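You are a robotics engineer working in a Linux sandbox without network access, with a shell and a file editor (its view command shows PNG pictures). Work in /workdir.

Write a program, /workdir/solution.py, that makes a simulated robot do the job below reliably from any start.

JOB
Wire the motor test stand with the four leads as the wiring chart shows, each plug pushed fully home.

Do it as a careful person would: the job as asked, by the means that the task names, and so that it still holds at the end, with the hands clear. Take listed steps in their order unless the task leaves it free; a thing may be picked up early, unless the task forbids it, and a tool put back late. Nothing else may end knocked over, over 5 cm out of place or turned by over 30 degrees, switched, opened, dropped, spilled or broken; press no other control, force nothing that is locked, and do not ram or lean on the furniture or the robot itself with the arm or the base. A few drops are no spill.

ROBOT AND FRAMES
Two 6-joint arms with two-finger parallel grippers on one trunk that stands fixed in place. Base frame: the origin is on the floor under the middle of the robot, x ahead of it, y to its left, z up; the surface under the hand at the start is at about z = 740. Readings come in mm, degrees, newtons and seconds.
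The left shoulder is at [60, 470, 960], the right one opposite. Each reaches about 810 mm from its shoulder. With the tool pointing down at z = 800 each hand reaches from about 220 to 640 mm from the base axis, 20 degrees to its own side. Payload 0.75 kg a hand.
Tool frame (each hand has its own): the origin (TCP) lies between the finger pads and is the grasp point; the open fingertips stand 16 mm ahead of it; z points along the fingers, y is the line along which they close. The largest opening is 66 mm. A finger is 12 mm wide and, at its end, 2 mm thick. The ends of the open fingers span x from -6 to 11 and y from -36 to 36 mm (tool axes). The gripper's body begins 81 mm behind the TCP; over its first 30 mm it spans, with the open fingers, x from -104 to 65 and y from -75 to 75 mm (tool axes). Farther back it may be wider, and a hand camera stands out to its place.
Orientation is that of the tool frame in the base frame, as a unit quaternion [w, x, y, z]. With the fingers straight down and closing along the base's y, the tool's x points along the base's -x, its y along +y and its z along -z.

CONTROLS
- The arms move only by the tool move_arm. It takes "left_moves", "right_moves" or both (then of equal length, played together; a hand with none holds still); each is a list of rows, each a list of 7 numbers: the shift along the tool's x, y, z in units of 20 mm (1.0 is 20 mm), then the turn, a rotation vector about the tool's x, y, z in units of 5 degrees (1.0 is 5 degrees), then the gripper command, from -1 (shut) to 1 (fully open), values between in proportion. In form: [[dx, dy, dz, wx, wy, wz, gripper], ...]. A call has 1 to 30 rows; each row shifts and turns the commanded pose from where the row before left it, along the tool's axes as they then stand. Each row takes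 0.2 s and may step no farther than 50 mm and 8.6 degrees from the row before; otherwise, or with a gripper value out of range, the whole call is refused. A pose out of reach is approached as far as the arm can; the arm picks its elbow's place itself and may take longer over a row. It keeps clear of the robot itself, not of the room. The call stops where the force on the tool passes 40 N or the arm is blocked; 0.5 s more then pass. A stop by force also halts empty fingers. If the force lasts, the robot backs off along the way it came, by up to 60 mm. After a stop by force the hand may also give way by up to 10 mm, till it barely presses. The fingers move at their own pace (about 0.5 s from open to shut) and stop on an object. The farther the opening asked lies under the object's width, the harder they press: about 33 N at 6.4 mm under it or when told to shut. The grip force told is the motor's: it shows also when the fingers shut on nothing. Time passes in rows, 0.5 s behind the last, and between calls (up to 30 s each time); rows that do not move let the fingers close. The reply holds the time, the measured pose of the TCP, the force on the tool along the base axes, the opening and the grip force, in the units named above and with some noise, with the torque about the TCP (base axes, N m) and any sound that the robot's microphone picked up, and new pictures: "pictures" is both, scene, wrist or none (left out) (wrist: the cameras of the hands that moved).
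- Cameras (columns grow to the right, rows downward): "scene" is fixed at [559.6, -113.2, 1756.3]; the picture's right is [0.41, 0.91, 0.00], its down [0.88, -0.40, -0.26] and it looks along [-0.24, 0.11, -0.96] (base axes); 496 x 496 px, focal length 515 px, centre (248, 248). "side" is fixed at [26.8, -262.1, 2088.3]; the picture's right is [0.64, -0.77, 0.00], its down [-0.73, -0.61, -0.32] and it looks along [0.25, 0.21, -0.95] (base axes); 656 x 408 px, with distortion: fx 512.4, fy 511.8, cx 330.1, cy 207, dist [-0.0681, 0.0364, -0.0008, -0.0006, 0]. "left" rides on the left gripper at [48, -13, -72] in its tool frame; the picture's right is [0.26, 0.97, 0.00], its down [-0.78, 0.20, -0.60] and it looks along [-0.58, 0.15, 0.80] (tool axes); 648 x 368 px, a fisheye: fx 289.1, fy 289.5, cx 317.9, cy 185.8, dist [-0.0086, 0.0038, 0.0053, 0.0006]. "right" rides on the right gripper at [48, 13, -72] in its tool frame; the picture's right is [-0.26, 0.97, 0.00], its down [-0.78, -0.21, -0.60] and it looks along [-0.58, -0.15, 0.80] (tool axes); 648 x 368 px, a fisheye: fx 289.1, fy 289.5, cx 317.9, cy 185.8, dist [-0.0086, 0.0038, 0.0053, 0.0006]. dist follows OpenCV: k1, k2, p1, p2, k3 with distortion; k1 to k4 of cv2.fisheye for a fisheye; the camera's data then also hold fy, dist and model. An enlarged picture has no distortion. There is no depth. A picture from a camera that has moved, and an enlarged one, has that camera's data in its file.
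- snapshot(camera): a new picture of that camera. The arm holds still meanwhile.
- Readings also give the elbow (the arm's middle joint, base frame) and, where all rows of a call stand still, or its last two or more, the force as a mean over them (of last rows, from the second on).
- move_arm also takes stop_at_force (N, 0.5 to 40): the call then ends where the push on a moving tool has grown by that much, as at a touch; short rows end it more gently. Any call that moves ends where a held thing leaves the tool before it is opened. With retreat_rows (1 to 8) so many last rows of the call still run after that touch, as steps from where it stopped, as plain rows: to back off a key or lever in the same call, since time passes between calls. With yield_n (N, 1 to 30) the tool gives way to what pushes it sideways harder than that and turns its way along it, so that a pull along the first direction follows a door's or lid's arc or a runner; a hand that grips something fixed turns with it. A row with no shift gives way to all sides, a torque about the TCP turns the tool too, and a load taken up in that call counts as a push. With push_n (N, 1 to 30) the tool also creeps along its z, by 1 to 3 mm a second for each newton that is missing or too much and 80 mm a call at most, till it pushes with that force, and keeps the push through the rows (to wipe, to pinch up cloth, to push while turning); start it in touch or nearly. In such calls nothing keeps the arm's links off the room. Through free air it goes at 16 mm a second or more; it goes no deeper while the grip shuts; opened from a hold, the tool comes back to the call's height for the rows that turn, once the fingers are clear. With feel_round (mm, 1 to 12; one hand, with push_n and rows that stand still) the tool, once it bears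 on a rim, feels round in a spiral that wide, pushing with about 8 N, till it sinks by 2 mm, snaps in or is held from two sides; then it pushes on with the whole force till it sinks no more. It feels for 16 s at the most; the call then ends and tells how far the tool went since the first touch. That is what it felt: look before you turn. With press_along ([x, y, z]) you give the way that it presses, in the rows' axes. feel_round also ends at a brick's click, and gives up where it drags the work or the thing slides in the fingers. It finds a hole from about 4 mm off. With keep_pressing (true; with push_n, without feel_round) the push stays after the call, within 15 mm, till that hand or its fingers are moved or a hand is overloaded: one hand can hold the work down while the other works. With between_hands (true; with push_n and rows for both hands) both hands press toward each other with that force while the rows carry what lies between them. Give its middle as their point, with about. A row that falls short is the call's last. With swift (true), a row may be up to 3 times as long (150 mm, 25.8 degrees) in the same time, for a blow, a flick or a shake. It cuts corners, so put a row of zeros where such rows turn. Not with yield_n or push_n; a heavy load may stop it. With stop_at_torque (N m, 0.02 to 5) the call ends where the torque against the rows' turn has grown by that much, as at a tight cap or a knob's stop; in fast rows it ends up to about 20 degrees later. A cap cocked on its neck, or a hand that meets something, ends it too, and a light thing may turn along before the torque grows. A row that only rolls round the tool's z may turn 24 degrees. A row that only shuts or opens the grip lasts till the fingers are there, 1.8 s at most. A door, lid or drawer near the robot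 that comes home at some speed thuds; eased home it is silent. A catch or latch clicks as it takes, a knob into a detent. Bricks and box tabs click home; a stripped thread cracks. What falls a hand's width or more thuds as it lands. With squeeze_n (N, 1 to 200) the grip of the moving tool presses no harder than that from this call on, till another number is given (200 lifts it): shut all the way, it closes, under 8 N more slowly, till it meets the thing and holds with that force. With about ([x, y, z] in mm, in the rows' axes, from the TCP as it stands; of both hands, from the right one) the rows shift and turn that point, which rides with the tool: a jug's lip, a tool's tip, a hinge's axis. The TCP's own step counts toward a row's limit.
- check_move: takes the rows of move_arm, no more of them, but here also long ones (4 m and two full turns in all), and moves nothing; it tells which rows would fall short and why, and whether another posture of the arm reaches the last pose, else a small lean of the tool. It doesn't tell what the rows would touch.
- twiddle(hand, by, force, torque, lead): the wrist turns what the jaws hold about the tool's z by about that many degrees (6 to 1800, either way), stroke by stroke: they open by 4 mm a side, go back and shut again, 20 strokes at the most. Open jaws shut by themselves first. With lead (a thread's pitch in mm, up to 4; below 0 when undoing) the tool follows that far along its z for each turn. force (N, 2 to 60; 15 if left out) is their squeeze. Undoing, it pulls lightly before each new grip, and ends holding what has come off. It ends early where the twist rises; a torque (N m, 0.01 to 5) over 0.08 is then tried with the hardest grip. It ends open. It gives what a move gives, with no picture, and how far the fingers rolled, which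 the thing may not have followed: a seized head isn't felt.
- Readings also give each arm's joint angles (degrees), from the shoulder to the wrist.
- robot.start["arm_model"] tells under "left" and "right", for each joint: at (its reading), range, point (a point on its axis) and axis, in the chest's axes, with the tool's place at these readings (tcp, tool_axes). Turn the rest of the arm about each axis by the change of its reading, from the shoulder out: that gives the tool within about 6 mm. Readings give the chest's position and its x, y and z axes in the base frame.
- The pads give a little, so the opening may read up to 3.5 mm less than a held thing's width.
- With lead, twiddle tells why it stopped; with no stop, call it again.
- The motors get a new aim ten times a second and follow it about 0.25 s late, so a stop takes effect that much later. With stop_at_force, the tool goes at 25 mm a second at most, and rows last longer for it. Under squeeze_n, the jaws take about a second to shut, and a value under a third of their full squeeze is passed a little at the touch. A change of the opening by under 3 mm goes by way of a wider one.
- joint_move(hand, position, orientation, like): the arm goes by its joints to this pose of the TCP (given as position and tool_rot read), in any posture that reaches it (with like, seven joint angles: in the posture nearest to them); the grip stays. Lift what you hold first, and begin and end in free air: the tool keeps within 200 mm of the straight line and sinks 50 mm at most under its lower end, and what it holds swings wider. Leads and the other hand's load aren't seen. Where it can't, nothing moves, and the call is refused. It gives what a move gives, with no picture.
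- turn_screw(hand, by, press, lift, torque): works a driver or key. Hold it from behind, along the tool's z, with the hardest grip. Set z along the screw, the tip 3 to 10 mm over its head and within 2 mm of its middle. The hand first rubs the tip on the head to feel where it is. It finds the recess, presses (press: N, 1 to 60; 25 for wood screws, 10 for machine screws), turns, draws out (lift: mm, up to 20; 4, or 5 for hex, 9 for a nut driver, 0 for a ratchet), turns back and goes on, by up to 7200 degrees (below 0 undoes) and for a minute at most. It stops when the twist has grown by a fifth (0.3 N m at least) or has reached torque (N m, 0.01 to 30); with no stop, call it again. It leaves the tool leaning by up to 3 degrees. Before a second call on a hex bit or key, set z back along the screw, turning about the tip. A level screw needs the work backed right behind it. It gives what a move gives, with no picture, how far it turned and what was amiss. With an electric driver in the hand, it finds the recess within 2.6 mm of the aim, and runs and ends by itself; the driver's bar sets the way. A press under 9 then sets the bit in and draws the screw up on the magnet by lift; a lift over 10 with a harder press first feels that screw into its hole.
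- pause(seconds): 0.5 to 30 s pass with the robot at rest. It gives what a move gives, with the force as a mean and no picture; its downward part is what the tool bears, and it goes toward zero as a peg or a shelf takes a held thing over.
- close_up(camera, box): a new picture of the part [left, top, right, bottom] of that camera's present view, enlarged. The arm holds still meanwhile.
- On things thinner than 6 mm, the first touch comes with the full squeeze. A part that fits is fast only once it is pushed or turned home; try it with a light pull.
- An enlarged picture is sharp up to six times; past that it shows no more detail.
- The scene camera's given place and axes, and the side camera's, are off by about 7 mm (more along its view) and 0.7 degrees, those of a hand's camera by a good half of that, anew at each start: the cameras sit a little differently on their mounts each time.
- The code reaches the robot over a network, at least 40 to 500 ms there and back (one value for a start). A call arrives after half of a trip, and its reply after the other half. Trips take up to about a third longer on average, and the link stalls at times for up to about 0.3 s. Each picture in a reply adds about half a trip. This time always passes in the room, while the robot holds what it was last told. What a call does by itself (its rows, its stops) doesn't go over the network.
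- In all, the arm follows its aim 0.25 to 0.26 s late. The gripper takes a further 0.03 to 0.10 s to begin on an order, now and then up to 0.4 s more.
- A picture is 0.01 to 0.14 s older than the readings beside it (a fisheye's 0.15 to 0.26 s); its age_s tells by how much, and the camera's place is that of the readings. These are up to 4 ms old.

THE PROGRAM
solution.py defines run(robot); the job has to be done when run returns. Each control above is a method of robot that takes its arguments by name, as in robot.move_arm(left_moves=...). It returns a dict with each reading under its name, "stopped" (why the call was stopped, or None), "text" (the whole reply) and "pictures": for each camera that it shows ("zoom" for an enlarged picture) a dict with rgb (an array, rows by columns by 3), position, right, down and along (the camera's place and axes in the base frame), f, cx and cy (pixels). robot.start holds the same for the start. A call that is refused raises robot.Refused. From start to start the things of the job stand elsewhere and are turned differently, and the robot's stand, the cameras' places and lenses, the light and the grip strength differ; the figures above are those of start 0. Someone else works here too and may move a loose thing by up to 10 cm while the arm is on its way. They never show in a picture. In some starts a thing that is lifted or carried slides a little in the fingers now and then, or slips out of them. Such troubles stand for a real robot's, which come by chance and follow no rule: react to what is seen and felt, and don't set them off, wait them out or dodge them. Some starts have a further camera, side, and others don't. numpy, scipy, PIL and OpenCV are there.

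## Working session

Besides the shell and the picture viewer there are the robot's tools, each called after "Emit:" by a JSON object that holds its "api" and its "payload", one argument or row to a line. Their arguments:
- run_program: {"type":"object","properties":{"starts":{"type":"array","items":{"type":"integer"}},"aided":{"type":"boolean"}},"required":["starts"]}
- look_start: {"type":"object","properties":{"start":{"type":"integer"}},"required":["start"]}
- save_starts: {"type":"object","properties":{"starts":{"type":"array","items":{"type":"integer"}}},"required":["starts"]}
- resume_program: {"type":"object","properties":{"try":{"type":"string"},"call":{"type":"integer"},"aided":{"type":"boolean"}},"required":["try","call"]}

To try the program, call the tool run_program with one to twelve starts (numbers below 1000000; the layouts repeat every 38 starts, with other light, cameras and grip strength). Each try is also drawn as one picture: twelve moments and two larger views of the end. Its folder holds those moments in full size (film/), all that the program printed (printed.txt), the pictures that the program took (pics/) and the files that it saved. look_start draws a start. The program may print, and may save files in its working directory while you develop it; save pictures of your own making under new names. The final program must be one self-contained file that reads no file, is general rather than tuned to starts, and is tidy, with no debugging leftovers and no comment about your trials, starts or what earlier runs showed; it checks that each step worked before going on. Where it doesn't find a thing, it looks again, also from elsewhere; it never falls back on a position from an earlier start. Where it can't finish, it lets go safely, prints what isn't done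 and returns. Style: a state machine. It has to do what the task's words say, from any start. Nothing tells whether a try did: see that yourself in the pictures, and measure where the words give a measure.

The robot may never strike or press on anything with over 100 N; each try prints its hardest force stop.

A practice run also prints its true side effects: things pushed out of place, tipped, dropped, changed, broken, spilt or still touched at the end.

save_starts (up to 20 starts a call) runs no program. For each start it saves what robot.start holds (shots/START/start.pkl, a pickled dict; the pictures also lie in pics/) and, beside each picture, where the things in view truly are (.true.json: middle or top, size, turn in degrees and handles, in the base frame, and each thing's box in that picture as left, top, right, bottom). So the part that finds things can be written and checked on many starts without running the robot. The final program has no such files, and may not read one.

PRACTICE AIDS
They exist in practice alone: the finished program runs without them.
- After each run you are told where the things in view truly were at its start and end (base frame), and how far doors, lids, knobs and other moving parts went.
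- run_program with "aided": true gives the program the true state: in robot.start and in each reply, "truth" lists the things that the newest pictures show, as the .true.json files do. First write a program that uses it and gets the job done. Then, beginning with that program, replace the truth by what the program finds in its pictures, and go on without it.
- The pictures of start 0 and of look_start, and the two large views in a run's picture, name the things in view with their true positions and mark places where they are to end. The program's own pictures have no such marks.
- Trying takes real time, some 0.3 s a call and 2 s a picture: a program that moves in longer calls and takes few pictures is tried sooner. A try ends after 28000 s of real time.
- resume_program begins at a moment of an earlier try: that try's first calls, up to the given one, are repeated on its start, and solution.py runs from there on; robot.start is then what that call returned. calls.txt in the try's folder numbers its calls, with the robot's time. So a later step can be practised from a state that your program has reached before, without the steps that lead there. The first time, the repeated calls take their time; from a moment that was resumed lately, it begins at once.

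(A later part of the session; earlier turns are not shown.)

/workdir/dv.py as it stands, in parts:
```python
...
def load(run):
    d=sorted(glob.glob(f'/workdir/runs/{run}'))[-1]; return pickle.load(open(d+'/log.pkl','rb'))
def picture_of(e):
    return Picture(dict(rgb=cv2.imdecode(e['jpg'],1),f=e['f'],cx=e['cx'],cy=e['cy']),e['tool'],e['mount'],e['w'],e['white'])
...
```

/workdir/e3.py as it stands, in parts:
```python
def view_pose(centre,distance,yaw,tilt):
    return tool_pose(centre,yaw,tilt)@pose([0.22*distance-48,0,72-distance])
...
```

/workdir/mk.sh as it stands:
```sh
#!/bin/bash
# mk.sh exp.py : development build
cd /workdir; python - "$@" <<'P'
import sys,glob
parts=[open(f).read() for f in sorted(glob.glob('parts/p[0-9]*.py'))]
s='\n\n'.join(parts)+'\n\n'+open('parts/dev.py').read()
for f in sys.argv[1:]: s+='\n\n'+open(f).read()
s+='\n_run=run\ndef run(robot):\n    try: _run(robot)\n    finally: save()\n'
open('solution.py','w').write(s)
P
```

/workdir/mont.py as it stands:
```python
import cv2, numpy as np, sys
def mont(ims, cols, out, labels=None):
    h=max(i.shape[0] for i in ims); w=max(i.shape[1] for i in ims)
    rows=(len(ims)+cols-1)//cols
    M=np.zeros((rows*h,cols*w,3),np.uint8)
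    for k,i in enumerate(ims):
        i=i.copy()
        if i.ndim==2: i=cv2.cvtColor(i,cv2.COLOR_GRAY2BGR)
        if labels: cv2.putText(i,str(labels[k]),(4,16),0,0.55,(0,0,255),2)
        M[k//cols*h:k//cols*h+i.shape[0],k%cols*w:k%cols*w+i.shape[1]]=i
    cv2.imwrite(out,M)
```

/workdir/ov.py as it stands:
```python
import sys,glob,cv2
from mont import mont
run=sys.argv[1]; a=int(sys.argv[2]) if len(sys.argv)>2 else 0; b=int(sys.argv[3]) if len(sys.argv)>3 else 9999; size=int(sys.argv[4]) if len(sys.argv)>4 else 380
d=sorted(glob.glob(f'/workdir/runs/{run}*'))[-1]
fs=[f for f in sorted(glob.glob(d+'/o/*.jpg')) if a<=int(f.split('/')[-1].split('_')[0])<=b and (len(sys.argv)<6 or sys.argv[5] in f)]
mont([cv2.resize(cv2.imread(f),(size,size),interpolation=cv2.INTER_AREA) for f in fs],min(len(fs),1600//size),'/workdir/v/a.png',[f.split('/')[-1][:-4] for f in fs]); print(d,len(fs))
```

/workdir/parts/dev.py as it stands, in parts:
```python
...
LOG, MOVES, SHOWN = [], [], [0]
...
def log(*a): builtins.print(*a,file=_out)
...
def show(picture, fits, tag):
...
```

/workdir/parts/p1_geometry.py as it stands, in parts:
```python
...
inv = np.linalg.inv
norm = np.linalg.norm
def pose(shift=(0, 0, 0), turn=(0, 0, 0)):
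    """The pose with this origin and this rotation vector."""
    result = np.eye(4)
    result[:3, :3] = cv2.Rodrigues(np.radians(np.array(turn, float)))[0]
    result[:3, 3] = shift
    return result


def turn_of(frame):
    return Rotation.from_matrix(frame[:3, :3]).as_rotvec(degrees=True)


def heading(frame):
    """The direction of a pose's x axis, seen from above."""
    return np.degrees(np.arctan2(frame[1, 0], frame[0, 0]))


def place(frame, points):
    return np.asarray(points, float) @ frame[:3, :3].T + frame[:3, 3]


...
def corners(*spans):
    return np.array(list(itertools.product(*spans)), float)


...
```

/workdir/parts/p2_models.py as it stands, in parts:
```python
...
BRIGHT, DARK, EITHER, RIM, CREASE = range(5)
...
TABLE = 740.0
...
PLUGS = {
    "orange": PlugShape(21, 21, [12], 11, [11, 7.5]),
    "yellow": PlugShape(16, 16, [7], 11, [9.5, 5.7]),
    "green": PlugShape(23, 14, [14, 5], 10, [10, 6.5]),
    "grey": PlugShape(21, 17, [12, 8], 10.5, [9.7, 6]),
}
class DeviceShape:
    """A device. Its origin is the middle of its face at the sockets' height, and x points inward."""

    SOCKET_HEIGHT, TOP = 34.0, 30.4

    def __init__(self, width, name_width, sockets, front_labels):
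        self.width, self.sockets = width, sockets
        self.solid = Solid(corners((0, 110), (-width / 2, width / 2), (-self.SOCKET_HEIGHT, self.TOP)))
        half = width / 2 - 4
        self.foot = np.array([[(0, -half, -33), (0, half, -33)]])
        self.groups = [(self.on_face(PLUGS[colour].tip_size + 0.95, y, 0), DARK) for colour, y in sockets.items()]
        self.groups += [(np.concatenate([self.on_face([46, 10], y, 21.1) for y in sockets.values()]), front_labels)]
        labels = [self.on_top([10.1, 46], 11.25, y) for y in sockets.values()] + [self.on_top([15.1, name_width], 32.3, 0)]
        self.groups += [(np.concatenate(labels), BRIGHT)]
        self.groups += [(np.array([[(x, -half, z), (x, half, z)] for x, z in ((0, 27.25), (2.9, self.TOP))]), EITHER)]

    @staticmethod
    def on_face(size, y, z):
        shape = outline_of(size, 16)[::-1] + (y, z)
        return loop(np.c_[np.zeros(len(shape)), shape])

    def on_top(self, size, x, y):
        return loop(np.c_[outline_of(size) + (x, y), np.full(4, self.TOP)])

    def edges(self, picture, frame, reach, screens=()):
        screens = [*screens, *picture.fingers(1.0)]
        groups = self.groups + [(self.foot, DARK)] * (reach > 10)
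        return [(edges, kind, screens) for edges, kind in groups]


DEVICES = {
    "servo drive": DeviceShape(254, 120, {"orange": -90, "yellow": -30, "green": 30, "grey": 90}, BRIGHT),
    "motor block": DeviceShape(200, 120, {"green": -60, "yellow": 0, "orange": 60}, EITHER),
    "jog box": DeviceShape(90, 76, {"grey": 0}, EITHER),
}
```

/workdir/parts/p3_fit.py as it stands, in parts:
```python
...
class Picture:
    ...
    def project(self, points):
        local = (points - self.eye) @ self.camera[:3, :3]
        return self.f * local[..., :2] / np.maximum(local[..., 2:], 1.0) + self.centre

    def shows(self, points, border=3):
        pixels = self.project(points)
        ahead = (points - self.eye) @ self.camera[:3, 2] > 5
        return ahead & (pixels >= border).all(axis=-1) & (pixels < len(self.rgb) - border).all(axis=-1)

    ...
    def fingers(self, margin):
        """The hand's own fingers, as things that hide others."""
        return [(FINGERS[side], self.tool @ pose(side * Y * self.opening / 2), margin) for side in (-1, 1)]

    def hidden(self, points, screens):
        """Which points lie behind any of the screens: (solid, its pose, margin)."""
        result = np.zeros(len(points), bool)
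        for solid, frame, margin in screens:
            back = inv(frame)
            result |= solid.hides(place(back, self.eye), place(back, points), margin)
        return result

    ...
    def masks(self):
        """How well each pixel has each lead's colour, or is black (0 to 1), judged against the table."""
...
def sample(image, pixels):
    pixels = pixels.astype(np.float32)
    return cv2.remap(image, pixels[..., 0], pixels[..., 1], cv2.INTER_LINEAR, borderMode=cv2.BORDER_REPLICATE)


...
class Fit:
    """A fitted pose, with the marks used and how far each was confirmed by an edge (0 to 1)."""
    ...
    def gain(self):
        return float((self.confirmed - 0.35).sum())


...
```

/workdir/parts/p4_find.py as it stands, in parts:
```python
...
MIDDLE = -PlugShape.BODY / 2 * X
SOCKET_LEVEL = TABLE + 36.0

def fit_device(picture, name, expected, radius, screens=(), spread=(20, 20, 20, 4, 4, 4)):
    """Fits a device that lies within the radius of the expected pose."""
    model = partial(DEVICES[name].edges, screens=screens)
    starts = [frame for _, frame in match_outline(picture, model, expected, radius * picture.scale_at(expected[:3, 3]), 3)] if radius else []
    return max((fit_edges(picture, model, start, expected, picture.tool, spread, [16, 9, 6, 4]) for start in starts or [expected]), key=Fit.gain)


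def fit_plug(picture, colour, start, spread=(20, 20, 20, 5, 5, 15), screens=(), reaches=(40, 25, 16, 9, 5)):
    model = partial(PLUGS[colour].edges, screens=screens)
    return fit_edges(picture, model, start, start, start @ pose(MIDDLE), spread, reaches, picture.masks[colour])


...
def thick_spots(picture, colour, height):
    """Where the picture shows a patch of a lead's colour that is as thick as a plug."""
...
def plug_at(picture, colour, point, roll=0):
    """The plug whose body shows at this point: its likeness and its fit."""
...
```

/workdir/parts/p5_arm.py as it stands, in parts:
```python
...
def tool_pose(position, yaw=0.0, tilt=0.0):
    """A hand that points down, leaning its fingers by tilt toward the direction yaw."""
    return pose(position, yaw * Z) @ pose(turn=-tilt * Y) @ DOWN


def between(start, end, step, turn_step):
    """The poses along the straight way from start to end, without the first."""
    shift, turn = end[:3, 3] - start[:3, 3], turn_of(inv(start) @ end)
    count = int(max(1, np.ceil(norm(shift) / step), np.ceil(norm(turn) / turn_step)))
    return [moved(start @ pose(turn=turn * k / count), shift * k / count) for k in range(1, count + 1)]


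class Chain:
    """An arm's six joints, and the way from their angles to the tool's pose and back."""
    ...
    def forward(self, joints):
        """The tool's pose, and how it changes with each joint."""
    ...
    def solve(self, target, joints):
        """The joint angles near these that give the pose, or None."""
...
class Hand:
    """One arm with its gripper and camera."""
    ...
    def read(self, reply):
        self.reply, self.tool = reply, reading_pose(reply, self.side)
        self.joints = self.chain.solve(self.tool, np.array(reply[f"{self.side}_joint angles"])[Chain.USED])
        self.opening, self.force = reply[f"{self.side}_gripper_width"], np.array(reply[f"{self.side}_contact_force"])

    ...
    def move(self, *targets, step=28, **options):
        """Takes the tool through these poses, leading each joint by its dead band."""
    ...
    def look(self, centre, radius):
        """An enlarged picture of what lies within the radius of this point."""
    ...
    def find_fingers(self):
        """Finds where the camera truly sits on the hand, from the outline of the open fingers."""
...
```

```bash
cd /workdir && python - <<'P'
s=open('parts/p2_models.py').read()
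s=s.replace('''    SOCKET_HEIGHT, TOP = 34.0, 30.4

    def __init__(self, width, name_width, sockets, front_labels):
        self.width, self.sockets = width, sockets
''','''    SOCKET_HEIGHT, TOP = 36.0, 30.4

    def __init__(self, width, name_width, sockets, paint):
        self.width, self.sockets, self.paint = width, sockets, paint
        self.painted = corners([20.5], np.linspace(6 - width / 2, width / 2 - 6, 20), [self.TOP])
        front_labels = BRIGHT if paint == "black" else EITHER
''')
s=s.replace('"grey": 90}, BRIGHT)','"grey": 90}, "black")').replace('"orange": 60}, EITHER)','"orange": 60}, "grey")').replace('{"grey": 0}, EITHER)','{"grey": 0}, "yellow")')
open('parts/p2_models.py','w').write(s)
s=open('parts/p4_find.py').read()
s=s.replace("SOCKET_LEVEL = TABLE + 36.0","SOCKET_LEVEL = TABLE + DeviceShape.SOCKET_HEIGHT")
s=s.replace('''def fit_plug(''','''def has_paint(picture, name, frame):
    """Whether the top of this device shows its paint: black, yellow or, if bare metal, neither."""
    points = place(frame, DEVICES[name].painted)
    points = points[picture.shows(points) & ~picture.hidden(points, picture.fingers(3))]
    if len(points) < 8:
        return False
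    return all((sample(picture.masks[paint], picture.project(points)[None]).mean() > 0.5) == (paint == DEVICES[name].paint)
               for paint in ("black", "yellow"))


def fit_plug(''',1)
open('parts/p4_find.py','w').write(s)
s=open('parts/p5_arm.py').read()
s=s.replace('''def between(''','''def view_pose(centre, distance, yaw, tilt):
    """A hand whose camera sees this point just beyond the fingertips."""
    return tool_pose(centre, yaw, tilt) @ pose([0.22 * distance - 48, 0, 72 - distance])


def between(''',1)
open('parts/p5_arm.py','w').write(s)
P
cat > e4.py <<'P'
def ok(h,T):
    q=h.joints
    for w in between(h.tool,T,60,15):
        q=h.chain.solve(w,q)
        if q is None or (q<h.chain.limits[:,0]+4).any() or (q>h.chain.limits[:,1]-4).any() or q[2]<14 or abs(q[4])<12: return False
    return True
def run(robot):
    A=Hand(robot,'left'); B=Hand(robot,'right')
    park=lambda h:view_pose([275,h.sign*370,748],390,0,-13)
    for h in (A,B): h.move(park(h))
    C=[]
    for h in (A,B):
        pic=h.look(np.array([275,h.sign*330,748]),100); h.white=np.median(pic.rgb.reshape(-1,3),0); h.find_fingers()
        for y in (120,370):
            c=np.array([450,y*h.sign,748]); h.move(view_pose(c,390,0,10)); pic=h.look(c,155)
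            for name in DEVICES:
                for dy in (-80,0,80):
                    f=fit_device(pic,name,pose([505,c[1]+dy,776]),55,spread=(30,30,30,4,4,4))
                    if has_paint(pic,name,f.frame): C.append((f.gain(),name,f.frame))
    D={n:max([c for c in C if c[1]==n],key=lambda c:c[0])[2] for n in DEVICES}
    D={n:pose([*T[:2,3],776],heading(T)*Z) for n,T in D.items()}; log(D)
    for h,names in ((A,('jog box','servo drive')),(B,('motor block','servo drive'))):
        for n in names:
            for yaw,tilt,d in ((0,20,270),(-70,5,270),(70,5,270),(0,35,230),(h.sign*-40,35,400)):
                c=place(D[n],[15,0,20]); T=view_pose(c,d,yaw,tilt)
                if not ok(h,T): log('skip',n,yaw,tilt); continue
                h.move(T); pic=h.look(c,DEVICES[n].width/2+35); f=fit_device(pic,n,D[n],70,spread=(30,30,30,5,5,5)); show(pic,f,n)
                if yaw==0 and tilt==20: D[n]=pose([*f.frame[:2,3],776],heading(f.frame)*Z)
        for t in robot.start['truth']:
            if 'plug' in t['name'] and t['centre'][1]*h.sign>-30:
                col=t['name'].split()[0]; P=pose(t['centre'],(t['yaw']+90)*Z); T=view_pose(P[:3,3],190,t['yaw']+90,15)
                h.move(tool_pose([330,h.sign*250,950]))
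                if not ok(h,T): log('skip',t); continue
                h.move(T); pic=h.look(P[:3,3],70)
                r=[plug_at(pic,col,p) for p in thick_spots(pic,col,749)]
                if r: s,f=max(r,key=lambda e:e[0]); show(pic,f,col); LOG[-1]['true']=P@pose(11.5*X); LOG[-1]['like']=s
        h.move(park(h))
P
./mk.sh e4.py
```

```text
(no output)
```

Emit:
{"api": "run_program", "payload": {
  "starts": [1,9,17,22,33],
  "aided": true
}}

```text
start 1: the program ran to its end; ended at 131 s after 69 calls; force stops 0; side effects: none; picture: runs/017_start1/film.png
truly, at the start (base frame, mm): orange lead middle [406.0, -189.0, 745.0]; orange plug middle [404.0, 14.0, 750.0], turned 0.0 degrees; orange plug middle [404.0, -392.0, 750.0], turned 180.0 degrees; grey lead middle [406.0, 85.0, 744.0]; grey plug middle [355.0, 261.0, 748.0], turned 15.0 degrees; grey plug middle [455.0, -90.0, 748.0], turned -164.0 degrees; yellow lead middle [265.0, -106.0, 743.0]; yellow plug middle [201.0, 139.0, 748.0], turned 14.0 degrees; yellow plug middle [327.0, -351.0, 748.0], turned -166.0 degrees; green lead middle [345.0, -160.0, 743.0]; green plug middle [427.0, 141.0, 747.0], turned -21.0 degrees; green plug middle [285.0, -466.0, 747.0], turned 170.0 degrees; wiring chart middle [731.0, 0.0, 873.0], turned -89.0 degrees
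truly, at the end (base frame, mm): orange lead middle [406.0, -189.0, 745.0]; orange plug middle [404.0, 14.0, 750.0], turned 0.0 degrees; orange plug middle [404.0, -392.0, 750.0], turned 180.0 degrees; grey lead middle [406.0, 85.0, 744.0]; grey plug middle [355.0, 261.0, 748.0], turned 15.0 degrees; grey plug middle [455.0, -90.0, 748.0], turned -164.0 degrees; yellow lead middle [265.0, -106.0, 743.0]; yellow plug middle [201.0, 139.0, 748.0], turned 14.0 degrees; yellow plug middle [327.0, -351.0, 748.0], turned -166.0 degrees; green lead middle [345.0, -160.0, 743.0]; green plug middle [427.0, 141.0, 747.0], turned -21.0 degrees; green plug middle [285.0, -466.0, 747.0], turned 170.0 degrees

start 9: the program crashed; ended at 25 s after 14 calls; force stops 0; side effects: none; picture: runs/017_start9/film.png
truly, at the start (base frame, mm): orange lead middle [433.0, -62.0, 745.0]; orange plug middle [455.0, 140.0, 750.0], turned -8.0 degrees; orange plug middle [428.0, -265.0, 750.0], turned -177.0 degrees; grey lead middle [362.0, 140.0, 744.0]; grey plug middle [340.0, 321.0, 748.0], turned 10.0 degrees; grey plug middle [368.0, -42.0, 748.0], turned -179.0 degrees; yellow lead middle [330.0, -37.0, 743.0]; yellow plug middle [310.0, 213.0, 748.0], turned 11.0 degrees; yellow plug middle [317.0, -289.0, 748.0], turned 176.0 degrees; green lead middle [398.0, -81.0, 743.0]; green plug middle [410.0, 231.0, 747.0], turned -2.0 degrees; green plug middle [384.0, -393.0, 747.0], turned 177.0 degrees
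truly, at the end (base frame, mm): orange lead middle [433.0, -62.0, 745.0]; orange plug middle [455.0, 140.0, 750.0], turned -8.0 degrees; orange plug middle [428.0, -265.0, 750.0], turned -177.0 degrees; grey lead middle [362.0, 140.0, 744.0]; grey plug middle [340.0, 321.0, 748.0], turned 10.0 degrees; grey plug middle [368.0, -42.0, 748.0], turned -179.0 degrees; yellow lead middle [330.0, -37.0, 743.0]; yellow plug middle [310.0, 213.0, 748.0], turned 11.0 degrees; yellow plug middle [317.0, -289.0, 748.0], turned 176.0 degrees; green lead middle [398.0, -81.0, 743.0]; green plug middle [410.0, 231.0, 747.0], turned -2.0 degrees; green plug middle [384.0, -393.0, 747.0], turned 177.0 degrees
Traceback (most recent call last):
  File "solution.py", line 734, in run
    try: _run(robot)
         ~~~~^^^^^^^
  File "solution.py", line 713, in run
    D={n:max([c for c in C if c[1]==n],key=lambda c:c[0])[2] for n in DEVICES}
         ~~~^^^^^^^^^^^^^^^^^^^^^^^^^^^^^^^^^^^^^^^^^^^^^
ValueError: max() iterable argument is empty

start 17: the program crashed; ended at 25 s after 14 calls; force stops 0; side effects: none; picture: runs/017_start17/film.png
truly, at the start (base frame, mm): orange lead middle [475.0, -70.0, 745.0]; orange plug middle [478.0, 133.0, 750.0], turned -1.0 degrees; orange plug middle [469.0, -273.0, 750.0], turned 179.0 degrees; grey lead middle [431.0, 235.0, 748.0]; grey plug middle [401.0, 415.0, 748.0], turned 5.0 degrees; grey plug middle [463.0, 56.0, 753.0], turned -169.0 degrees; yellow lead middle [394.0, 17.0, 743.0]; yellow plug middle [459.0, 261.0, 748.0], turned -15.0 degrees; yellow plug middle [324.0, -226.0, 748.0], turned 165.0 degrees; green lead middle [369.0, 130.0, 744.0]; green plug middle [338.0, 441.0, 747.0], turned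 5.0 degrees; green plug middle [392.0, -182.0, 747.0], turned -179.0 degrees
truly, at the end (base frame, mm): orange lead middle [475.0, -70.0, 745.0]; orange plug middle [478.0, 133.0, 750.0], turned -1.0 degrees; orange plug middle [469.0, -273.0, 750.0], turned 179.0 degrees; grey lead middle [431.0, 235.0, 748.0]; grey plug middle [401.0, 415.0, 748.0], turned 5.0 degrees; grey plug middle [463.0, 56.0, 753.0], turned -169.0 degrees; yellow lead middle [394.0, 17.0, 743.0]; yellow plug middle [459.0, 261.0, 748.0], turned -15.0 degrees; yellow plug middle [324.0, -226.0, 748.0], turned 165.0 degrees; green lead middle [369.0, 130.0, 744.0]; green plug middle [338.0, 441.0, 747.0], turned 5.0 degrees; green plug middle [392.0, -182.0, 747.0], turned -179.0 degrees
Traceback (most recent call last):
  File "solution.py", line 734, in run
    try: _run(robot)
         ~~~~^^^^^^^
  File "solution.py", line 713, in run
    D={n:max([c for c in C if c[1]==n],key=lambda c:c[0])[2] for n in DEVICES}
         ~~~^^^^^^^^^^^^^^^^^^^^^^^^^^^^^^^^^^^^^^^^^^^^^
ValueError: max() iterable argument is empty

start 22: the program crashed; ended at 21 s after 14 calls; force stops 0; side effects: none; picture: runs/017_start22/film.png
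truly, at the start (base frame, mm): orange lead middle [391.0, -149.0, 745.0]; orange plug middle [416.0, 53.0, 750.0], turned -7.0 degrees; orange plug middle [364.0, -350.0, 750.0], turned 173.0 degrees; grey lead middle [374.0, 81.0, 744.0]; grey plug middle [429.0, 255.0, 748.0], turned -18.0 degrees; grey plug middle [315.0, -92.0, 749.0], turned 161.0 degrees; yellow lead middle [265.0, -57.0, 743.0]; yellow plug middle [345.0, 183.0, 748.0], turned -21.0 degrees; yellow plug middle [200.0, -301.0, 748.0], turned 167.0 degrees; green lead middle [325.0, 70.0, 743.0]; green plug middle [301.0, 382.0, 747.0], turned 4.0 degrees; green plug middle [344.0, -242.0, 747.0], turned -177.0 degrees; wiring chart middle [726.0, 51.0, 873.0], turned -87.0 degrees
truly, at the end (base frame, mm): orange lead middle [391.0, -149.0, 745.0]; orange plug middle [416.0, 53.0, 750.0], turned -7.0 degrees; orange plug middle [364.0, -350.0, 750.0], turned 173.0 degrees; grey lead middle [374.0, 81.0, 744.0]; grey plug middle [429.0, 255.0, 748.0], turned -18.0 degrees; grey plug middle [315.0, -92.0, 749.0], turned 161.0 degrees; yellow lead middle [265.0, -57.0, 743.0]; yellow plug middle [345.0, 183.0, 748.0], turned -21.0 degrees; yellow plug middle [200.0, -301.0, 748.0], turned 167.0 degrees; green lead middle [325.0, 70.0, 743.0]; green plug middle [301.0, 382.0, 747.0], turned 4.0 degrees; green plug middle [344.0, -242.0, 747.0], turned -177.0 degrees
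Traceback (most recent call last):
  File "solution.py", line 734, in run
    try: _run(robot)
         ~~~~^^^^^^^
  File "solution.py", line 713, in run
    D={n:max([c for c in C if c[1]==n],key=lambda c:c[0])[2] for n in DEVICES}
         ~~~^^^^^^^^^^^^^^^^^^^^^^^^^^^^^^^^^^^^^^^^^^^^^
ValueError: max() iterable argument is empty

start 33: the program ran to its end; ended at 125 s after 64 calls; force stops 0; side effects: none; picture: runs/017_start33/film.png
truly, at the start (base frame, mm): orange lead middle [423.0, -33.0, 745.0]; orange plug middle [457.0, 167.0, 750.0], turned -10.0 degrees; orange plug middle [385.0, -233.0, 750.0], turned 170.0 degrees; grey lead middle [478.0, 149.0, 744.0]; grey plug middle [472.0, 331.0, 748.0], turned 2.0 degrees; grey plug middle [482.0, -33.0, 748.0], turned -178.0 degrees; yellow lead middle [352.0, 13.0, 743.0]; yellow plug middle [358.0, 266.0, 748.0], turned -2.0 degrees; yellow plug middle [343.0, -240.0, 748.0], turned 178.0 degrees; green lead middle [329.0, 178.0, 743.0]; green plug middle [368.0, 488.0, 747.0], turned -7.0 degrees; green plug middle [287.0, -131.0, 747.0], turned 173.0 degrees; wiring chart middle [775.0, 169.0, 873.0], turned -91.0 degrees
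truly, at the end (base frame, mm): orange lead middle [423.0, -33.0, 745.0]; orange plug middle [457.0, 167.0, 750.0], turned -10.0 degrees; orange plug middle [385.0, -233.0, 750.0], turned 170.0 degrees; grey lead middle [478.0, 149.0, 744.0]; grey plug middle [472.0, 331.0, 748.0], turned 2.0 degrees; grey plug middle [482.0, -33.0, 748.0], turned -178.0 degrees; yellow lead middle [352.0, 13.0, 743.0]; yellow plug middle [358.0, 266.0, 748.0], turned -2.0 degrees; yellow plug middle [343.0, -240.0, 748.0], turned 178.0 degrees; green lead middle [329.0, 178.0, 743.0]; green plug middle [368.0, 488.0, 747.0], turned -7.0 degrees; green plug middle [287.0, -131.0, 747.0], turned 173.0 degrees
```

```bash
cd /workdir && cat > t3.py <<'P'
from dv import *
for k in (1,3,4,5,9,12,13,15,17,22,26,33):
    L,_=load(f'016_start{k}'); out=[]
    for i,ys,name in ((3,(40,120,200),'servo drive'),(6,(290,370,450),'jog box'),(11,(-120,-200),'motor block')):
        pic=picture_of(L[i]); f=max((fit_device(pic,name,pose([505,y,776]),55,spread=(30,30,30,4,4,4)) for y in ys),key=Fit.gain)
        p=place(f.frame,DEVICES[name].painted); p=p[pic.shows(p)&~pic.hidden(p,pic.fingers(3))]
        out.append('%s %d %s'%(name[:3],len(p),np.median(sample(pic.rgb,pic.project(p)[None])[0],0)/pic.white if len(p) else ''))
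    print(k,*out)
P
python t3.py; python ov.py 017_start1 0 99 266
```

```text
1 ser 10 [0.32 0.34 0.39] jog 8 [1.08 0.93 0.34] mot 13 [0.69 0.74 0.81]
3 ser 14 [0.3  0.32 0.37] jog 17 [0.96 0.84 0.31] mot 18 [0.84 0.88 0.99]
4 ser 13 [0.34 0.36 0.41] jog 18 [1.02 0.9  0.35] mot 20 [0.81 0.84 0.95]
5 ser 17 [0.31 0.33 0.39] jog 20 [0.9  0.79 0.34] mot 20 [0.92 0.96 1.09]
9 ser 18 [0.32 0.34 0.41] jog 20 [1.07 0.94 0.31] mot 20 [0.68 0.72 0.81]
12 ser 16 [0.29 0.3  0.36] jog 18 [1.   0.88 0.32] mot 15 [0.77 0.81 0.91]
13 ser 17 [0.29 0.31 0.37] jog 20 [0.97 0.84 0.32] mot 19 [0.7  0.74 0.82]
15 ser 20 [0.31 0.33 0.39] jog 20 [1.01 0.88 0.35] mot 16 [0.64 0.67 0.75]
17 ser 15 [0.34 0.37 0.44] jog 20 [1.17 1.02 0.37] mot 20 [0.81 0.85 0.97]
22 ser 15 [0.35 0.38 0.45] jog 20 [1.03 0.9  0.34] mot 16 [0.88 0.93 1.05]
26 ser 16 [0.33 0.34 0.4 ] jog 20 [0.96 0.84 0.33] mot 15 [0.96 1.01 1.14]
33 ser 16 [0.28 0.3  0.35] jog 20 [0.84 0.73 0.26] mot 14 [0.7  0.73 0.83]
/workdir/runs/017_start17 2
```

```bash
cd /workdir && python - <<'P'
s=open('parts/p2_models.py').read()
s=s.replace('def __init__(self, width, name_width, sockets, paint):','def __init__(self, width, name_width, sockets, paint, front_labels):')
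s=s.replace('self.width, self.sockets, self.paint = width, sockets, paint','self.width, self.sockets, self.paint = width, sockets, np.array(paint)')
s=s.replace('        front_labels = BRIGHT if paint == "black" else EITHER\n','')
s=s.replace('90}, "black")','90}, (0.32, 0.33, 0.39), BRIGHT)').replace('60}, "grey")','60}, (0.8, 0.84, 0.94), EITHER)').replace('0}, "yellow")','0}, (1.0, 0.88, 0.33), EITHER)')
open('parts/p2_models.py','w').write(s)
s=open('parts/p4_find.py').read()
old=s[s.index('def has_paint'):s.index('def fit_plug')]
s=s.replace(old,'''def has_paint(picture, name, frame):
    """Whether the colour on top, judged against the table's, is this device's rather than another's."""
    points = place(frame, DEVICES[name].painted)
    points = points[picture.shows(points) & ~picture.hidden(points, picture.fingers(3))]
    if len(points) < 5:
        return False
    seen = (np.median(sample(picture.rgb, picture.project(points)[None])[0], axis=0) + 1) / picture.white
    return name == min(DEVICES, key=lambda each: norm(np.log(seen / DEVICES[each].paint)))


''')
open('parts/p4_find.py','w').write(s)
P
sed -i "s/runs\/{run}\*/runs\/{run}/" ov.py; python ov.py 017_start1 0 99 266; ./mk.sh e4.py
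```

```text
/workdir/runs/017_start1 24
```

Emit:
{"api": "run_program", "payload": {
  "starts": [9,17,22],
  "aided": true
}}

```text
start 9: the program ran to its end; ended at 153 s after 68 calls; force stops 0; side effects: none; picture: runs/018_start9/film.png
truly, at the start (base frame, mm): orange lead middle [433.0, -62.0, 745.0]; orange plug middle [455.0, 140.0, 750.0], turned -8.0 degrees; orange plug middle [428.0, -265.0, 750.0], turned -177.0 degrees; grey lead middle [362.0, 140.0, 744.0]; grey plug middle [340.0, 321.0, 748.0], turned 10.0 degrees; grey plug middle [368.0, -42.0, 748.0], turned -179.0 degrees; yellow lead middle [330.0, -37.0, 743.0]; yellow plug middle [310.0, 213.0, 748.0], turned 11.0 degrees; yellow plug middle [317.0, -289.0, 748.0], turned 176.0 degrees; green lead middle [398.0, -81.0, 743.0]; green plug middle [410.0, 231.0, 747.0], turned -2.0 degrees; green plug middle [384.0, -393.0, 747.0], turned 177.0 degrees
truly, at the end (base frame, mm): orange lead middle [433.0, -62.0, 745.0]; orange plug middle [455.0, 140.0, 750.0], turned -8.0 degrees; orange plug middle [428.0, -265.0, 750.0], turned -177.0 degrees; grey lead middle [362.0, 140.0, 744.0]; grey plug middle [340.0, 321.0, 748.0], turned 10.0 degrees; grey plug middle [368.0, -42.0, 748.0], turned -179.0 degrees; yellow lead middle [330.0, -37.0, 743.0]; yellow plug middle [310.0, 213.0, 748.0], turned 11.0 degrees; yellow plug middle [317.0, -289.0, 748.0], turned 176.0 degrees; green lead middle [398.0, -81.0, 743.0]; green plug middle [410.0, 231.0, 747.0], turned -2.0 degrees; green plug middle [384.0, -393.0, 747.0], turned 177.0 degrees

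start 17: the program ran to its end; ended at 155 s after 68 calls; force stops 0; side effects: none; picture: runs/018_start17/film.png
truly, at the start (base frame, mm): orange lead middle [475.0, -70.0, 745.0]; orange plug middle [478.0, 133.0, 750.0], turned -1.0 degrees; orange plug middle [469.0, -273.0, 750.0], turned 179.0 degrees; grey lead middle [431.0, 235.0, 748.0]; grey plug middle [401.0, 415.0, 748.0], turned 5.0 degrees; grey plug middle [463.0, 56.0, 753.0], turned -169.0 degrees; yellow lead middle [394.0, 17.0, 743.0]; yellow plug middle [459.0, 261.0, 748.0], turned -15.0 degrees; yellow plug middle [324.0, -226.0, 748.0], turned 165.0 degrees; green lead middle [369.0, 130.0, 744.0]; green plug middle [338.0, 441.0, 747.0], turned 5.0 degrees; green plug middle [392.0, -182.0, 747.0], turned -179.0 degrees
truly, at the end (base frame, mm): orange lead middle [475.0, -70.0, 745.0]; orange plug middle [478.0, 133.0, 750.0], turned -1.0 degrees; orange plug middle [469.0, -273.0, 750.0], turned 179.0 degrees; grey lead middle [431.0, 235.0, 748.0]; grey plug middle [401.0, 415.0, 748.0], turned 5.0 degrees; grey plug middle [463.0, 56.0, 753.0], turned -169.0 degrees; yellow lead middle [394.0, 17.0, 743.0]; yellow plug middle [459.0, 261.0, 748.0], turned -15.0 degrees; yellow plug middle [324.0, -226.0, 748.0], turned 165.0 degrees; green lead middle [369.0, 130.0, 744.0]; green plug middle [338.0, 441.0, 747.0], turned 5.0 degrees; green plug middle [392.0, -182.0, 747.0], turned -179.0 degrees

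start 22: the program ran to its end; ended at 133 s after 68 calls; force stops 0; side effects: none; picture: runs/018_start22/film.png
truly, at the start (base frame, mm): orange lead middle [391.0, -149.0, 745.0]; orange plug middle [416.0, 53.0, 750.0], turned -7.0 degrees; orange plug middle [364.0, -350.0, 750.0], turned 173.0 degrees; grey lead middle [374.0, 81.0, 744.0]; grey plug middle [429.0, 255.0, 748.0], turned -18.0 degrees; grey plug middle [315.0, -92.0, 749.0], turned 161.0 degrees; yellow lead middle [265.0, -57.0, 743.0]; yellow plug middle [345.0, 183.0, 748.0], turned -21.0 degrees; yellow plug middle [200.0, -301.0, 748.0], turned 167.0 degrees; green lead middle [325.0, 70.0, 743.0]; green plug middle [301.0, 382.0, 747.0], turned 4.0 degrees; green plug middle [344.0, -242.0, 747.0], turned -177.0 degrees; wiring chart middle [726.0, 51.0, 873.0], turned -87.0 degrees
truly, at the end (base frame, mm): orange lead middle [391.0, -149.0, 745.0]; orange plug middle [416.0, 53.0, 750.0], turned -7.0 degrees; orange plug middle [364.0, -350.0, 750.0], turned 173.0 degrees; grey lead middle [374.0, 81.0, 744.0]; grey plug middle [429.0, 255.0, 748.0], turned -18.0 degrees; grey plug middle [315.0, -92.0, 749.0], turned 161.0 degrees; yellow lead middle [265.0, -57.0, 743.0]; yellow plug middle [345.0, 183.0, 748.0], turned -21.0 degrees; yellow plug middle [200.0, -301.0, 748.0], turned 167.0 degrees; green lead middle [325.0, 70.0, 743.0]; green plug middle [301.0, 382.0, 747.0], turned 4.0 degrees; green plug middle [344.0, -242.0, 747.0], turned -177.0 degrees
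```

View /workdir/v/a.png

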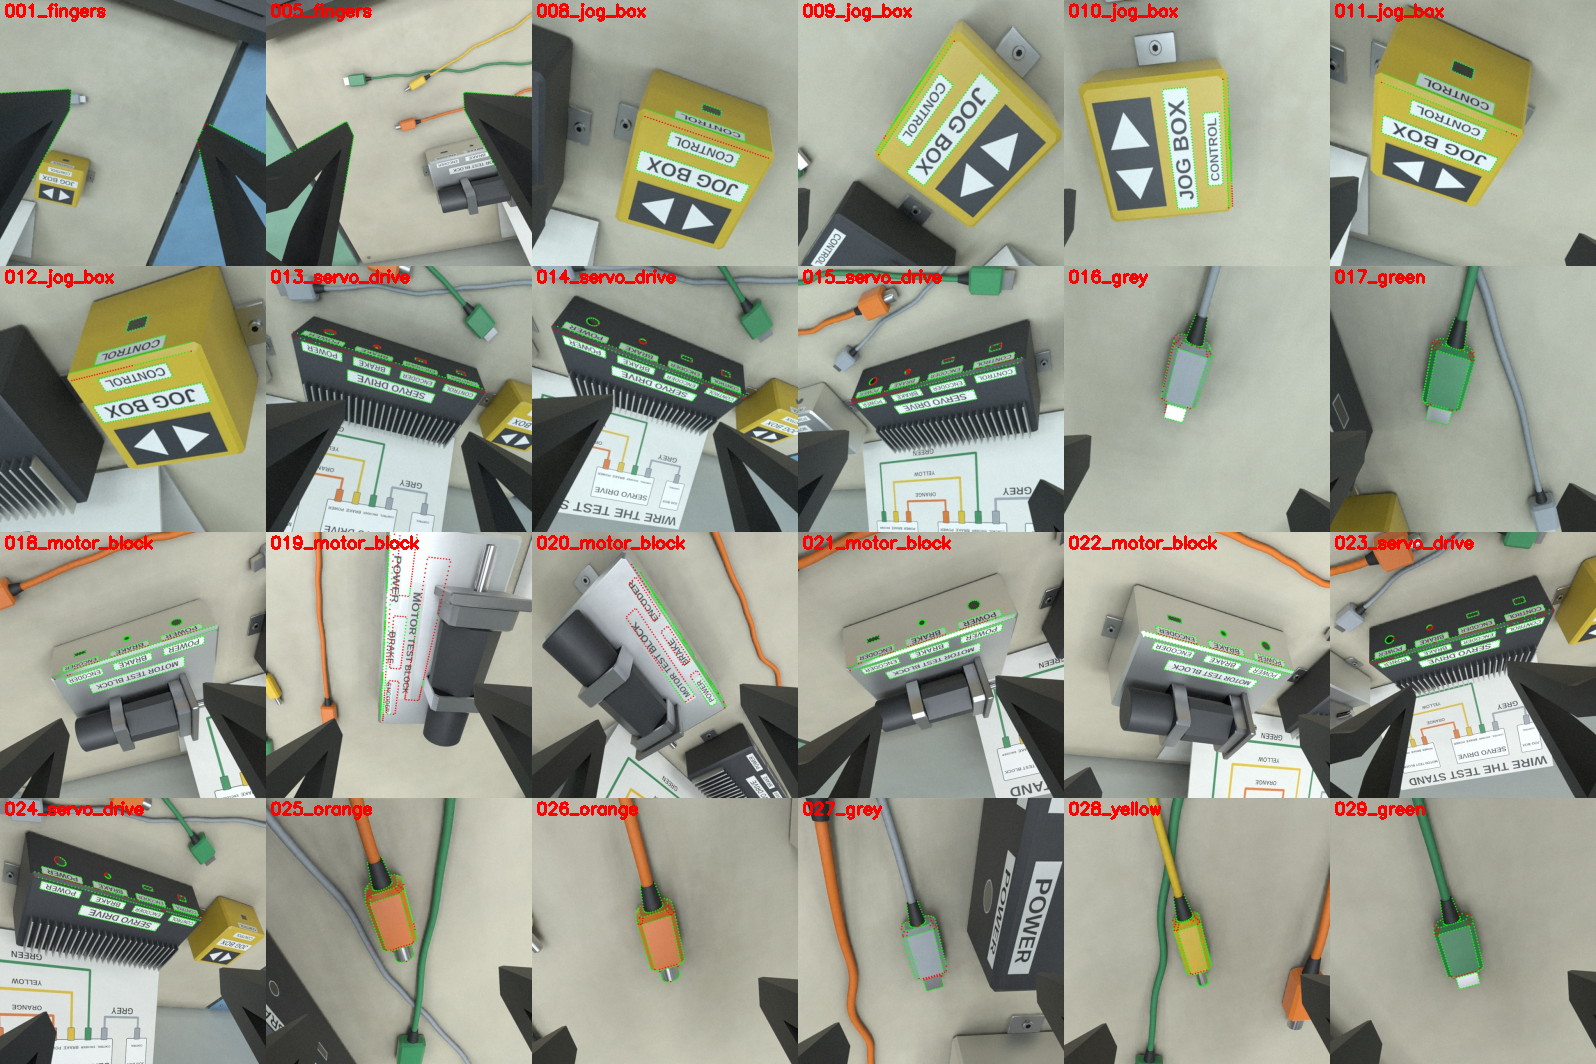

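```bash
cd /workdir && grep -h skip runs/01[78]_start{1,9,17,22,33}/log.txt 2>/dev/null | grep plug | cut -c1-90; cat > t4.py <<'P'
from dv import *
def data(run,k):
    L,_=load(run); st=pickle.load(open(f'shots/{k}/start.pkl','rb')); ch={s:Chain(st,s) for s in('left','right')}
    dev=[];plug=[]
    for e in L:
        for tag,T,sh in e['fits']:
            q=ch[e['side']].solve(e['tool'],e['q'])
            if tag in DEVICES and sh>.75: dev.append((e['side'],q,tag,inv(e['tool'])@T,e))
            if tag in PLUGS and e['like']>.7: plug.append((e['side'],q,e['true'],inv(e['tool'])@T,e))
    return ch,dev,plug
def sag(c,q):
    T,J=c.forward(q); return np.degrees(J[2])/400
for run,k in (('017_start1',1),('018_start9',9),('018_start17',17),('018_start22',22),('017_start33',33)):
    ch,dev,plug=data(run,k); names=list(DEVICES)
    for mode in ('none','off','off+sag','all'):
        def tool(v,s,q):
            w=v[:18] if s=='left' else v[18:36]
            return ch[s].forward(q+w[:6]+w[6:12]*sag(ch[s],q))[0]@pose(w[12:15],w[15:18])
        def res(v,raw=False):
            r=[]
            for s,q,n,T,e in dev:
                d=v[36+3*names.index(n):][:3]; E=inv(pose([d[0],d[1],776],d[2]*Z))@tool(v,s,q)@T; r.append(np.r_[E[:3,3],turn_of(E)])
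            for s,q,P,T,e in plug if mode=='all' else []:
                E=inv(P)@tool(v,s,q)@T; r.append(np.r_[E[:3,3],turn_of(E)*.3])
            if raw: return np.array(r)
            sig=np.r_[[1,1,1,3,3,3],[1,1,1,1,3,1],[1,1,1,.4,.4,.4]]*1.
            if mode=='none': sig*=1e-3
            if mode=='off': sig[6:]=1e-3
            return np.r_[(np.array(r)/[2,2,2,.5,.5,.5]).ravel(),v[:36]/np.tile(sig,2)]
        v0=np.r_[np.zeros(36),np.ravel([[500,{'s':100,'m':-200,'j':350}[n[0]],0] for n in names])]
        v=least_squares(res,v0).x
        R=res(v,True); PE=np.array([np.r_[place(tool(v,s,q)@T,MIDDLE)-place(P,MIDDLE),turn_of(tool(v,s,q)@T@inv(P))] for s,q,P,T,e in plug])
        print(k,mode,len(dev),'dev rms',np.sqrt((R**2).mean(0)),'plug rms',np.sqrt((PE**2).mean(0)),'max',np.abs(PE[:,:3]).max(0))
        if mode in('off+sag','all'): print('    L',v[:12],'\n    R',v[18:30],v[36:])
P
python t4.py
```

```text
skip {'name': 'orange plug', 'centre': [404.0, 14.0, 750.0], 'size': [21.0, 21.0, 46.0], '
skip {'name': 'yellow plug', 'centre': [201.0, 139.0, 748.0], 'size': [16.0, 16.0, 46.0], 
skip {'name': 'orange plug', 'centre': [416.0, 53.0, 750.0], 'size': [21.0, 21.0, 46.0], '
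skip {'name': 'grey plug', 'centre': [482.0, -33.0, 748.0], 'size': [21.0, 17.0, 45.0], 'y
1 none 13 dev rms [6.95 9.24 7.35 2.62 2.58 1.13] plug rms [ 5.35 10.6   1.65  1.87  2.29  1.25] max [ 9.74 16.74  2.4 ]
1 off 13 dev rms [2.7  1.79 1.74 0.62 1.11 0.41] plug rms [5.93 5.19 2.43 0.42 0.31 1.52] max [8.05 8.79 5.08]
1 off+sag 13 dev rms [2.53 1.2  1.32 0.46 0.98 0.39] plug rms [4.11 4.11 1.59 0.48 0.32 1.  ] max [5.33 6.96 3.9 ]
    L [-2.38 -0.57  0.62  3.51  0.5  -0.54 -0.    0.26 -0.81 -0.36  2.76  0.  ] 
    R [ 0.68 -0.42  0.17  0.15 -2.85  1.36  0.   -0.18 -0.35 -0.8   2.13 -0.  ] [ 482.47   50.25    0.45  487.67 -260.39    0.44  477.75  276.28    0.58]
1 all 13 dev rms [2.37 1.45 1.2  0.38 0.79 0.34] plug rms [1.37 1.73 1.25 0.6  0.38 0.73] max [2.33 3.39 2.23]
    L [-1.94 -0.53 -0.15  3.5   0.56 -0.62  0.    0.14 -1.34 -0.31  2.37  0.  ] 
    R [ 0.78 -1.34  1.05  0.09 -2.72  1.81 -0.   -0.5  -0.05 -0.86  2.58 -0.  ] [ 479.29   46.99    0.02  483.16 -261.94    0.13  477.27  272.54    0.07]
9 none 13 dev rms [6.64 8.14 6.18 2.76 2.1  0.66] plug rms [ 5.08 11.33  3.35  2.34  1.78  1.43] max [ 6.77 18.04  5.33]
9 off 13 dev rms [0.49 1.55 1.33 0.46 0.88 0.2 ] plug rms [5.48 4.5  1.46 2.47 0.44 0.66] max [7.44 7.23 3.21]
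9 off+sag 13 dev rms [0.57 1.04 1.03 0.39 0.73 0.23] plug rms [5.41 4.84 1.6  2.59 0.38 0.36] max [7.01 7.03 3.63]
    L [-0.36  0.23 -0.06  2.5  -2.83  0.43  0.    0.45 -0.39  0.31  1.08 -0.  ] 
    R [-0.06 -0.31  0.05 -1.41 -1.34  1.57 -0.   -0.29 -0.46 -0.07 -0.42 -0.  ] [ 537.84  139.68   -0.06  536.26 -169.86   -0.17  539.62  364.83   -0.  ]
9 all 13 dev rms [1.27 1.18 1.37 0.38 0.76 0.18] plug rms [0.92 1.7  1.5  2.42 0.6  0.29] max [1.41 3.37 2.12]
    L [-0.1  -0.78  0.89  2.43 -2.75  0.77 -0.   -0.03 -0.13 -0.16  2.05  0.  ] 
    R [ 0.47 -0.33  0.16 -1.18 -1.55  1.77  0.   -0.16 -0.48  0.04 -1.85  0.  ] [ 533.61  140.73    0.02  532.54 -166.71   -0.03  535.05  363.91    0.04]
17 none 13 dev rms [ 6.27  9.61 10.18  2.96  1.37  0.81] plug rms [3.18 9.35 6.58 3.11 1.54 0.86] max [ 4.54 15.77 16.79]
17 off 13 dev rms [1.42 1.87 2.61 0.54 0.78 0.23] plug rms [5.75 3.21 3.85 1.26 1.24 0.77] max [7.74 5.27 9.05]
17 off+sag 13 dev rms [1.39 1.44 2.46 0.45 0.7  0.24] plug rms [5.07 2.73 3.66 1.42 1.18 0.53] max [8.08 3.44 8.71]
    L [ 0.8  -0.06 -0.57 -3.11  2.31  0.74  0.   -0.35 -0.28  0.93 -0.59 -0.  ] 
    R [-0.45 -0.09  0.18  1.15  1.39 -0.62 -0.    0.04 -0.32 -0.09  0.09  0.  ] [ 526.63  144.86   -0.18  526.34 -165.02   -0.32  525.1   373.27   -0.11]
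17 all 13 dev rms [1.7  1.7  2.52 0.43 0.61 0.19] plug rms [1.87 1.97 2.64 1.42 1.2  0.37] max [4.59 3.05 6.47]
    L [ 0.7   0.37 -1.76 -3.18  2.47  0.82 -0.   -0.54 -0.75  0.83 -0.78 -0.  ] 
    R [-0.73  0.15 -0.6   1.17  1.23 -1.1  -0.    0.   -0.67 -0.03 -0.91 -0.  ] [ 529.72  144.99    0.01  529.18 -164.89   -0.1   528.71  374.62    0.06]
22 none 12 dev rms [5.59 4.65 5.46 1.47 1.36 0.61] plug rms [6.54 5.   2.54 1.89 1.52 0.95] max [8.39 8.11 4.26]
22 off 12 dev rms [1.57 2.04 1.32 0.54 0.8  0.28] plug rms [2.83 4.77 1.66 0.53 0.26 0.57] max [4.49 7.51 3.78]
22 off+sag 12 dev rms [1.35 1.3  0.99 0.46 0.71 0.25] plug rms [2.8  3.1  1.38 0.68 0.27 0.66] max [4.36 5.37 2.52]
    L [-0.86 -0.56  0.19  2.59 -0.48 -3.55 -0.   -0.12 -0.29  0.33  2.13 -0.  ] 
    R [ 0.32 -0.49  0.43 -1.73  0.11  1.87 -0.    0.05 -0.59 -0.47  0.33 -0.  ] [ 479.88   93.75   -0.24  477.6  -218.36   -0.48  479.69  317.62   -0.56]
22 all 12 dev rms [1.33 1.2  1.09 0.37 0.59 0.21] plug rms [0.86 1.07 1.18 0.94 0.3  0.43] max [1.49 1.9  1.9 ]
    L [-0.82 -0.47  0.22  2.58 -0.47 -3.44  0.   -0.09 -0.16  0.32  1.89  0.  ] 
    R [ 0.22 -0.21 -0.27 -1.63  0.03  1.42 -0.    0.22 -1.09 -0.51 -0.44  0.  ] [ 479.78   93.57   -0.1   477.98 -217.1    -0.17  479.84  317.39   -0.47]
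33 none 13 dev rms [7.7  5.72 7.26 3.07 1.75 1.46] plug rms [9.19 8.3  2.61 3.24 2.34 2.39] max [13.19 11.12  3.78]
33 off 13 dev rms [1.54 1.83 1.47 0.41 1.11 0.28] plug rms [3.09 4.7  1.26 0.5  0.63 0.76] max [5.27 7.17 2.66]
33 off+sag 13 dev rms [1.3  1.26 1.22 0.31 0.9  0.23] plug rms [4.33 4.24 0.84 0.41 0.59 0.59] max [6.87 6.68 1.55]
    L [-1.11 -0.46  0.64  3.55 -0.71  0.07 -0.    0.04 -0.17  0.23  2.75 -0.  ] 
    R [ 0.81 -0.01  0.07 -3.36  1.3   4.95  0.   -0.13 -0.33 -0.41  0.52  0.  ] [ 529.29  193.99   -0.3   527.32 -119.12   -0.13  529.66  416.32   -0.29]
33 all 13 dev rms [1.31 1.06 1.27 0.28 0.74 0.2 ] plug rms [0.66 0.85 0.84 0.74 0.45 0.43] max [0.89 1.57 1.52]
    L [-1.07 -0.27  0.23  3.51 -0.66  0.16  0.    0.04 -0.34  0.26  2.55 -0.  ] 
    R [ 0.66  0.25 -1.11 -3.34  1.2   4.54  0.   -0.25 -0.79 -0.41 -1.02  0.  ] [ 530.14  193.47   -0.23  529.59 -117.28    0.11  530.73  416.25   -0.25]
```

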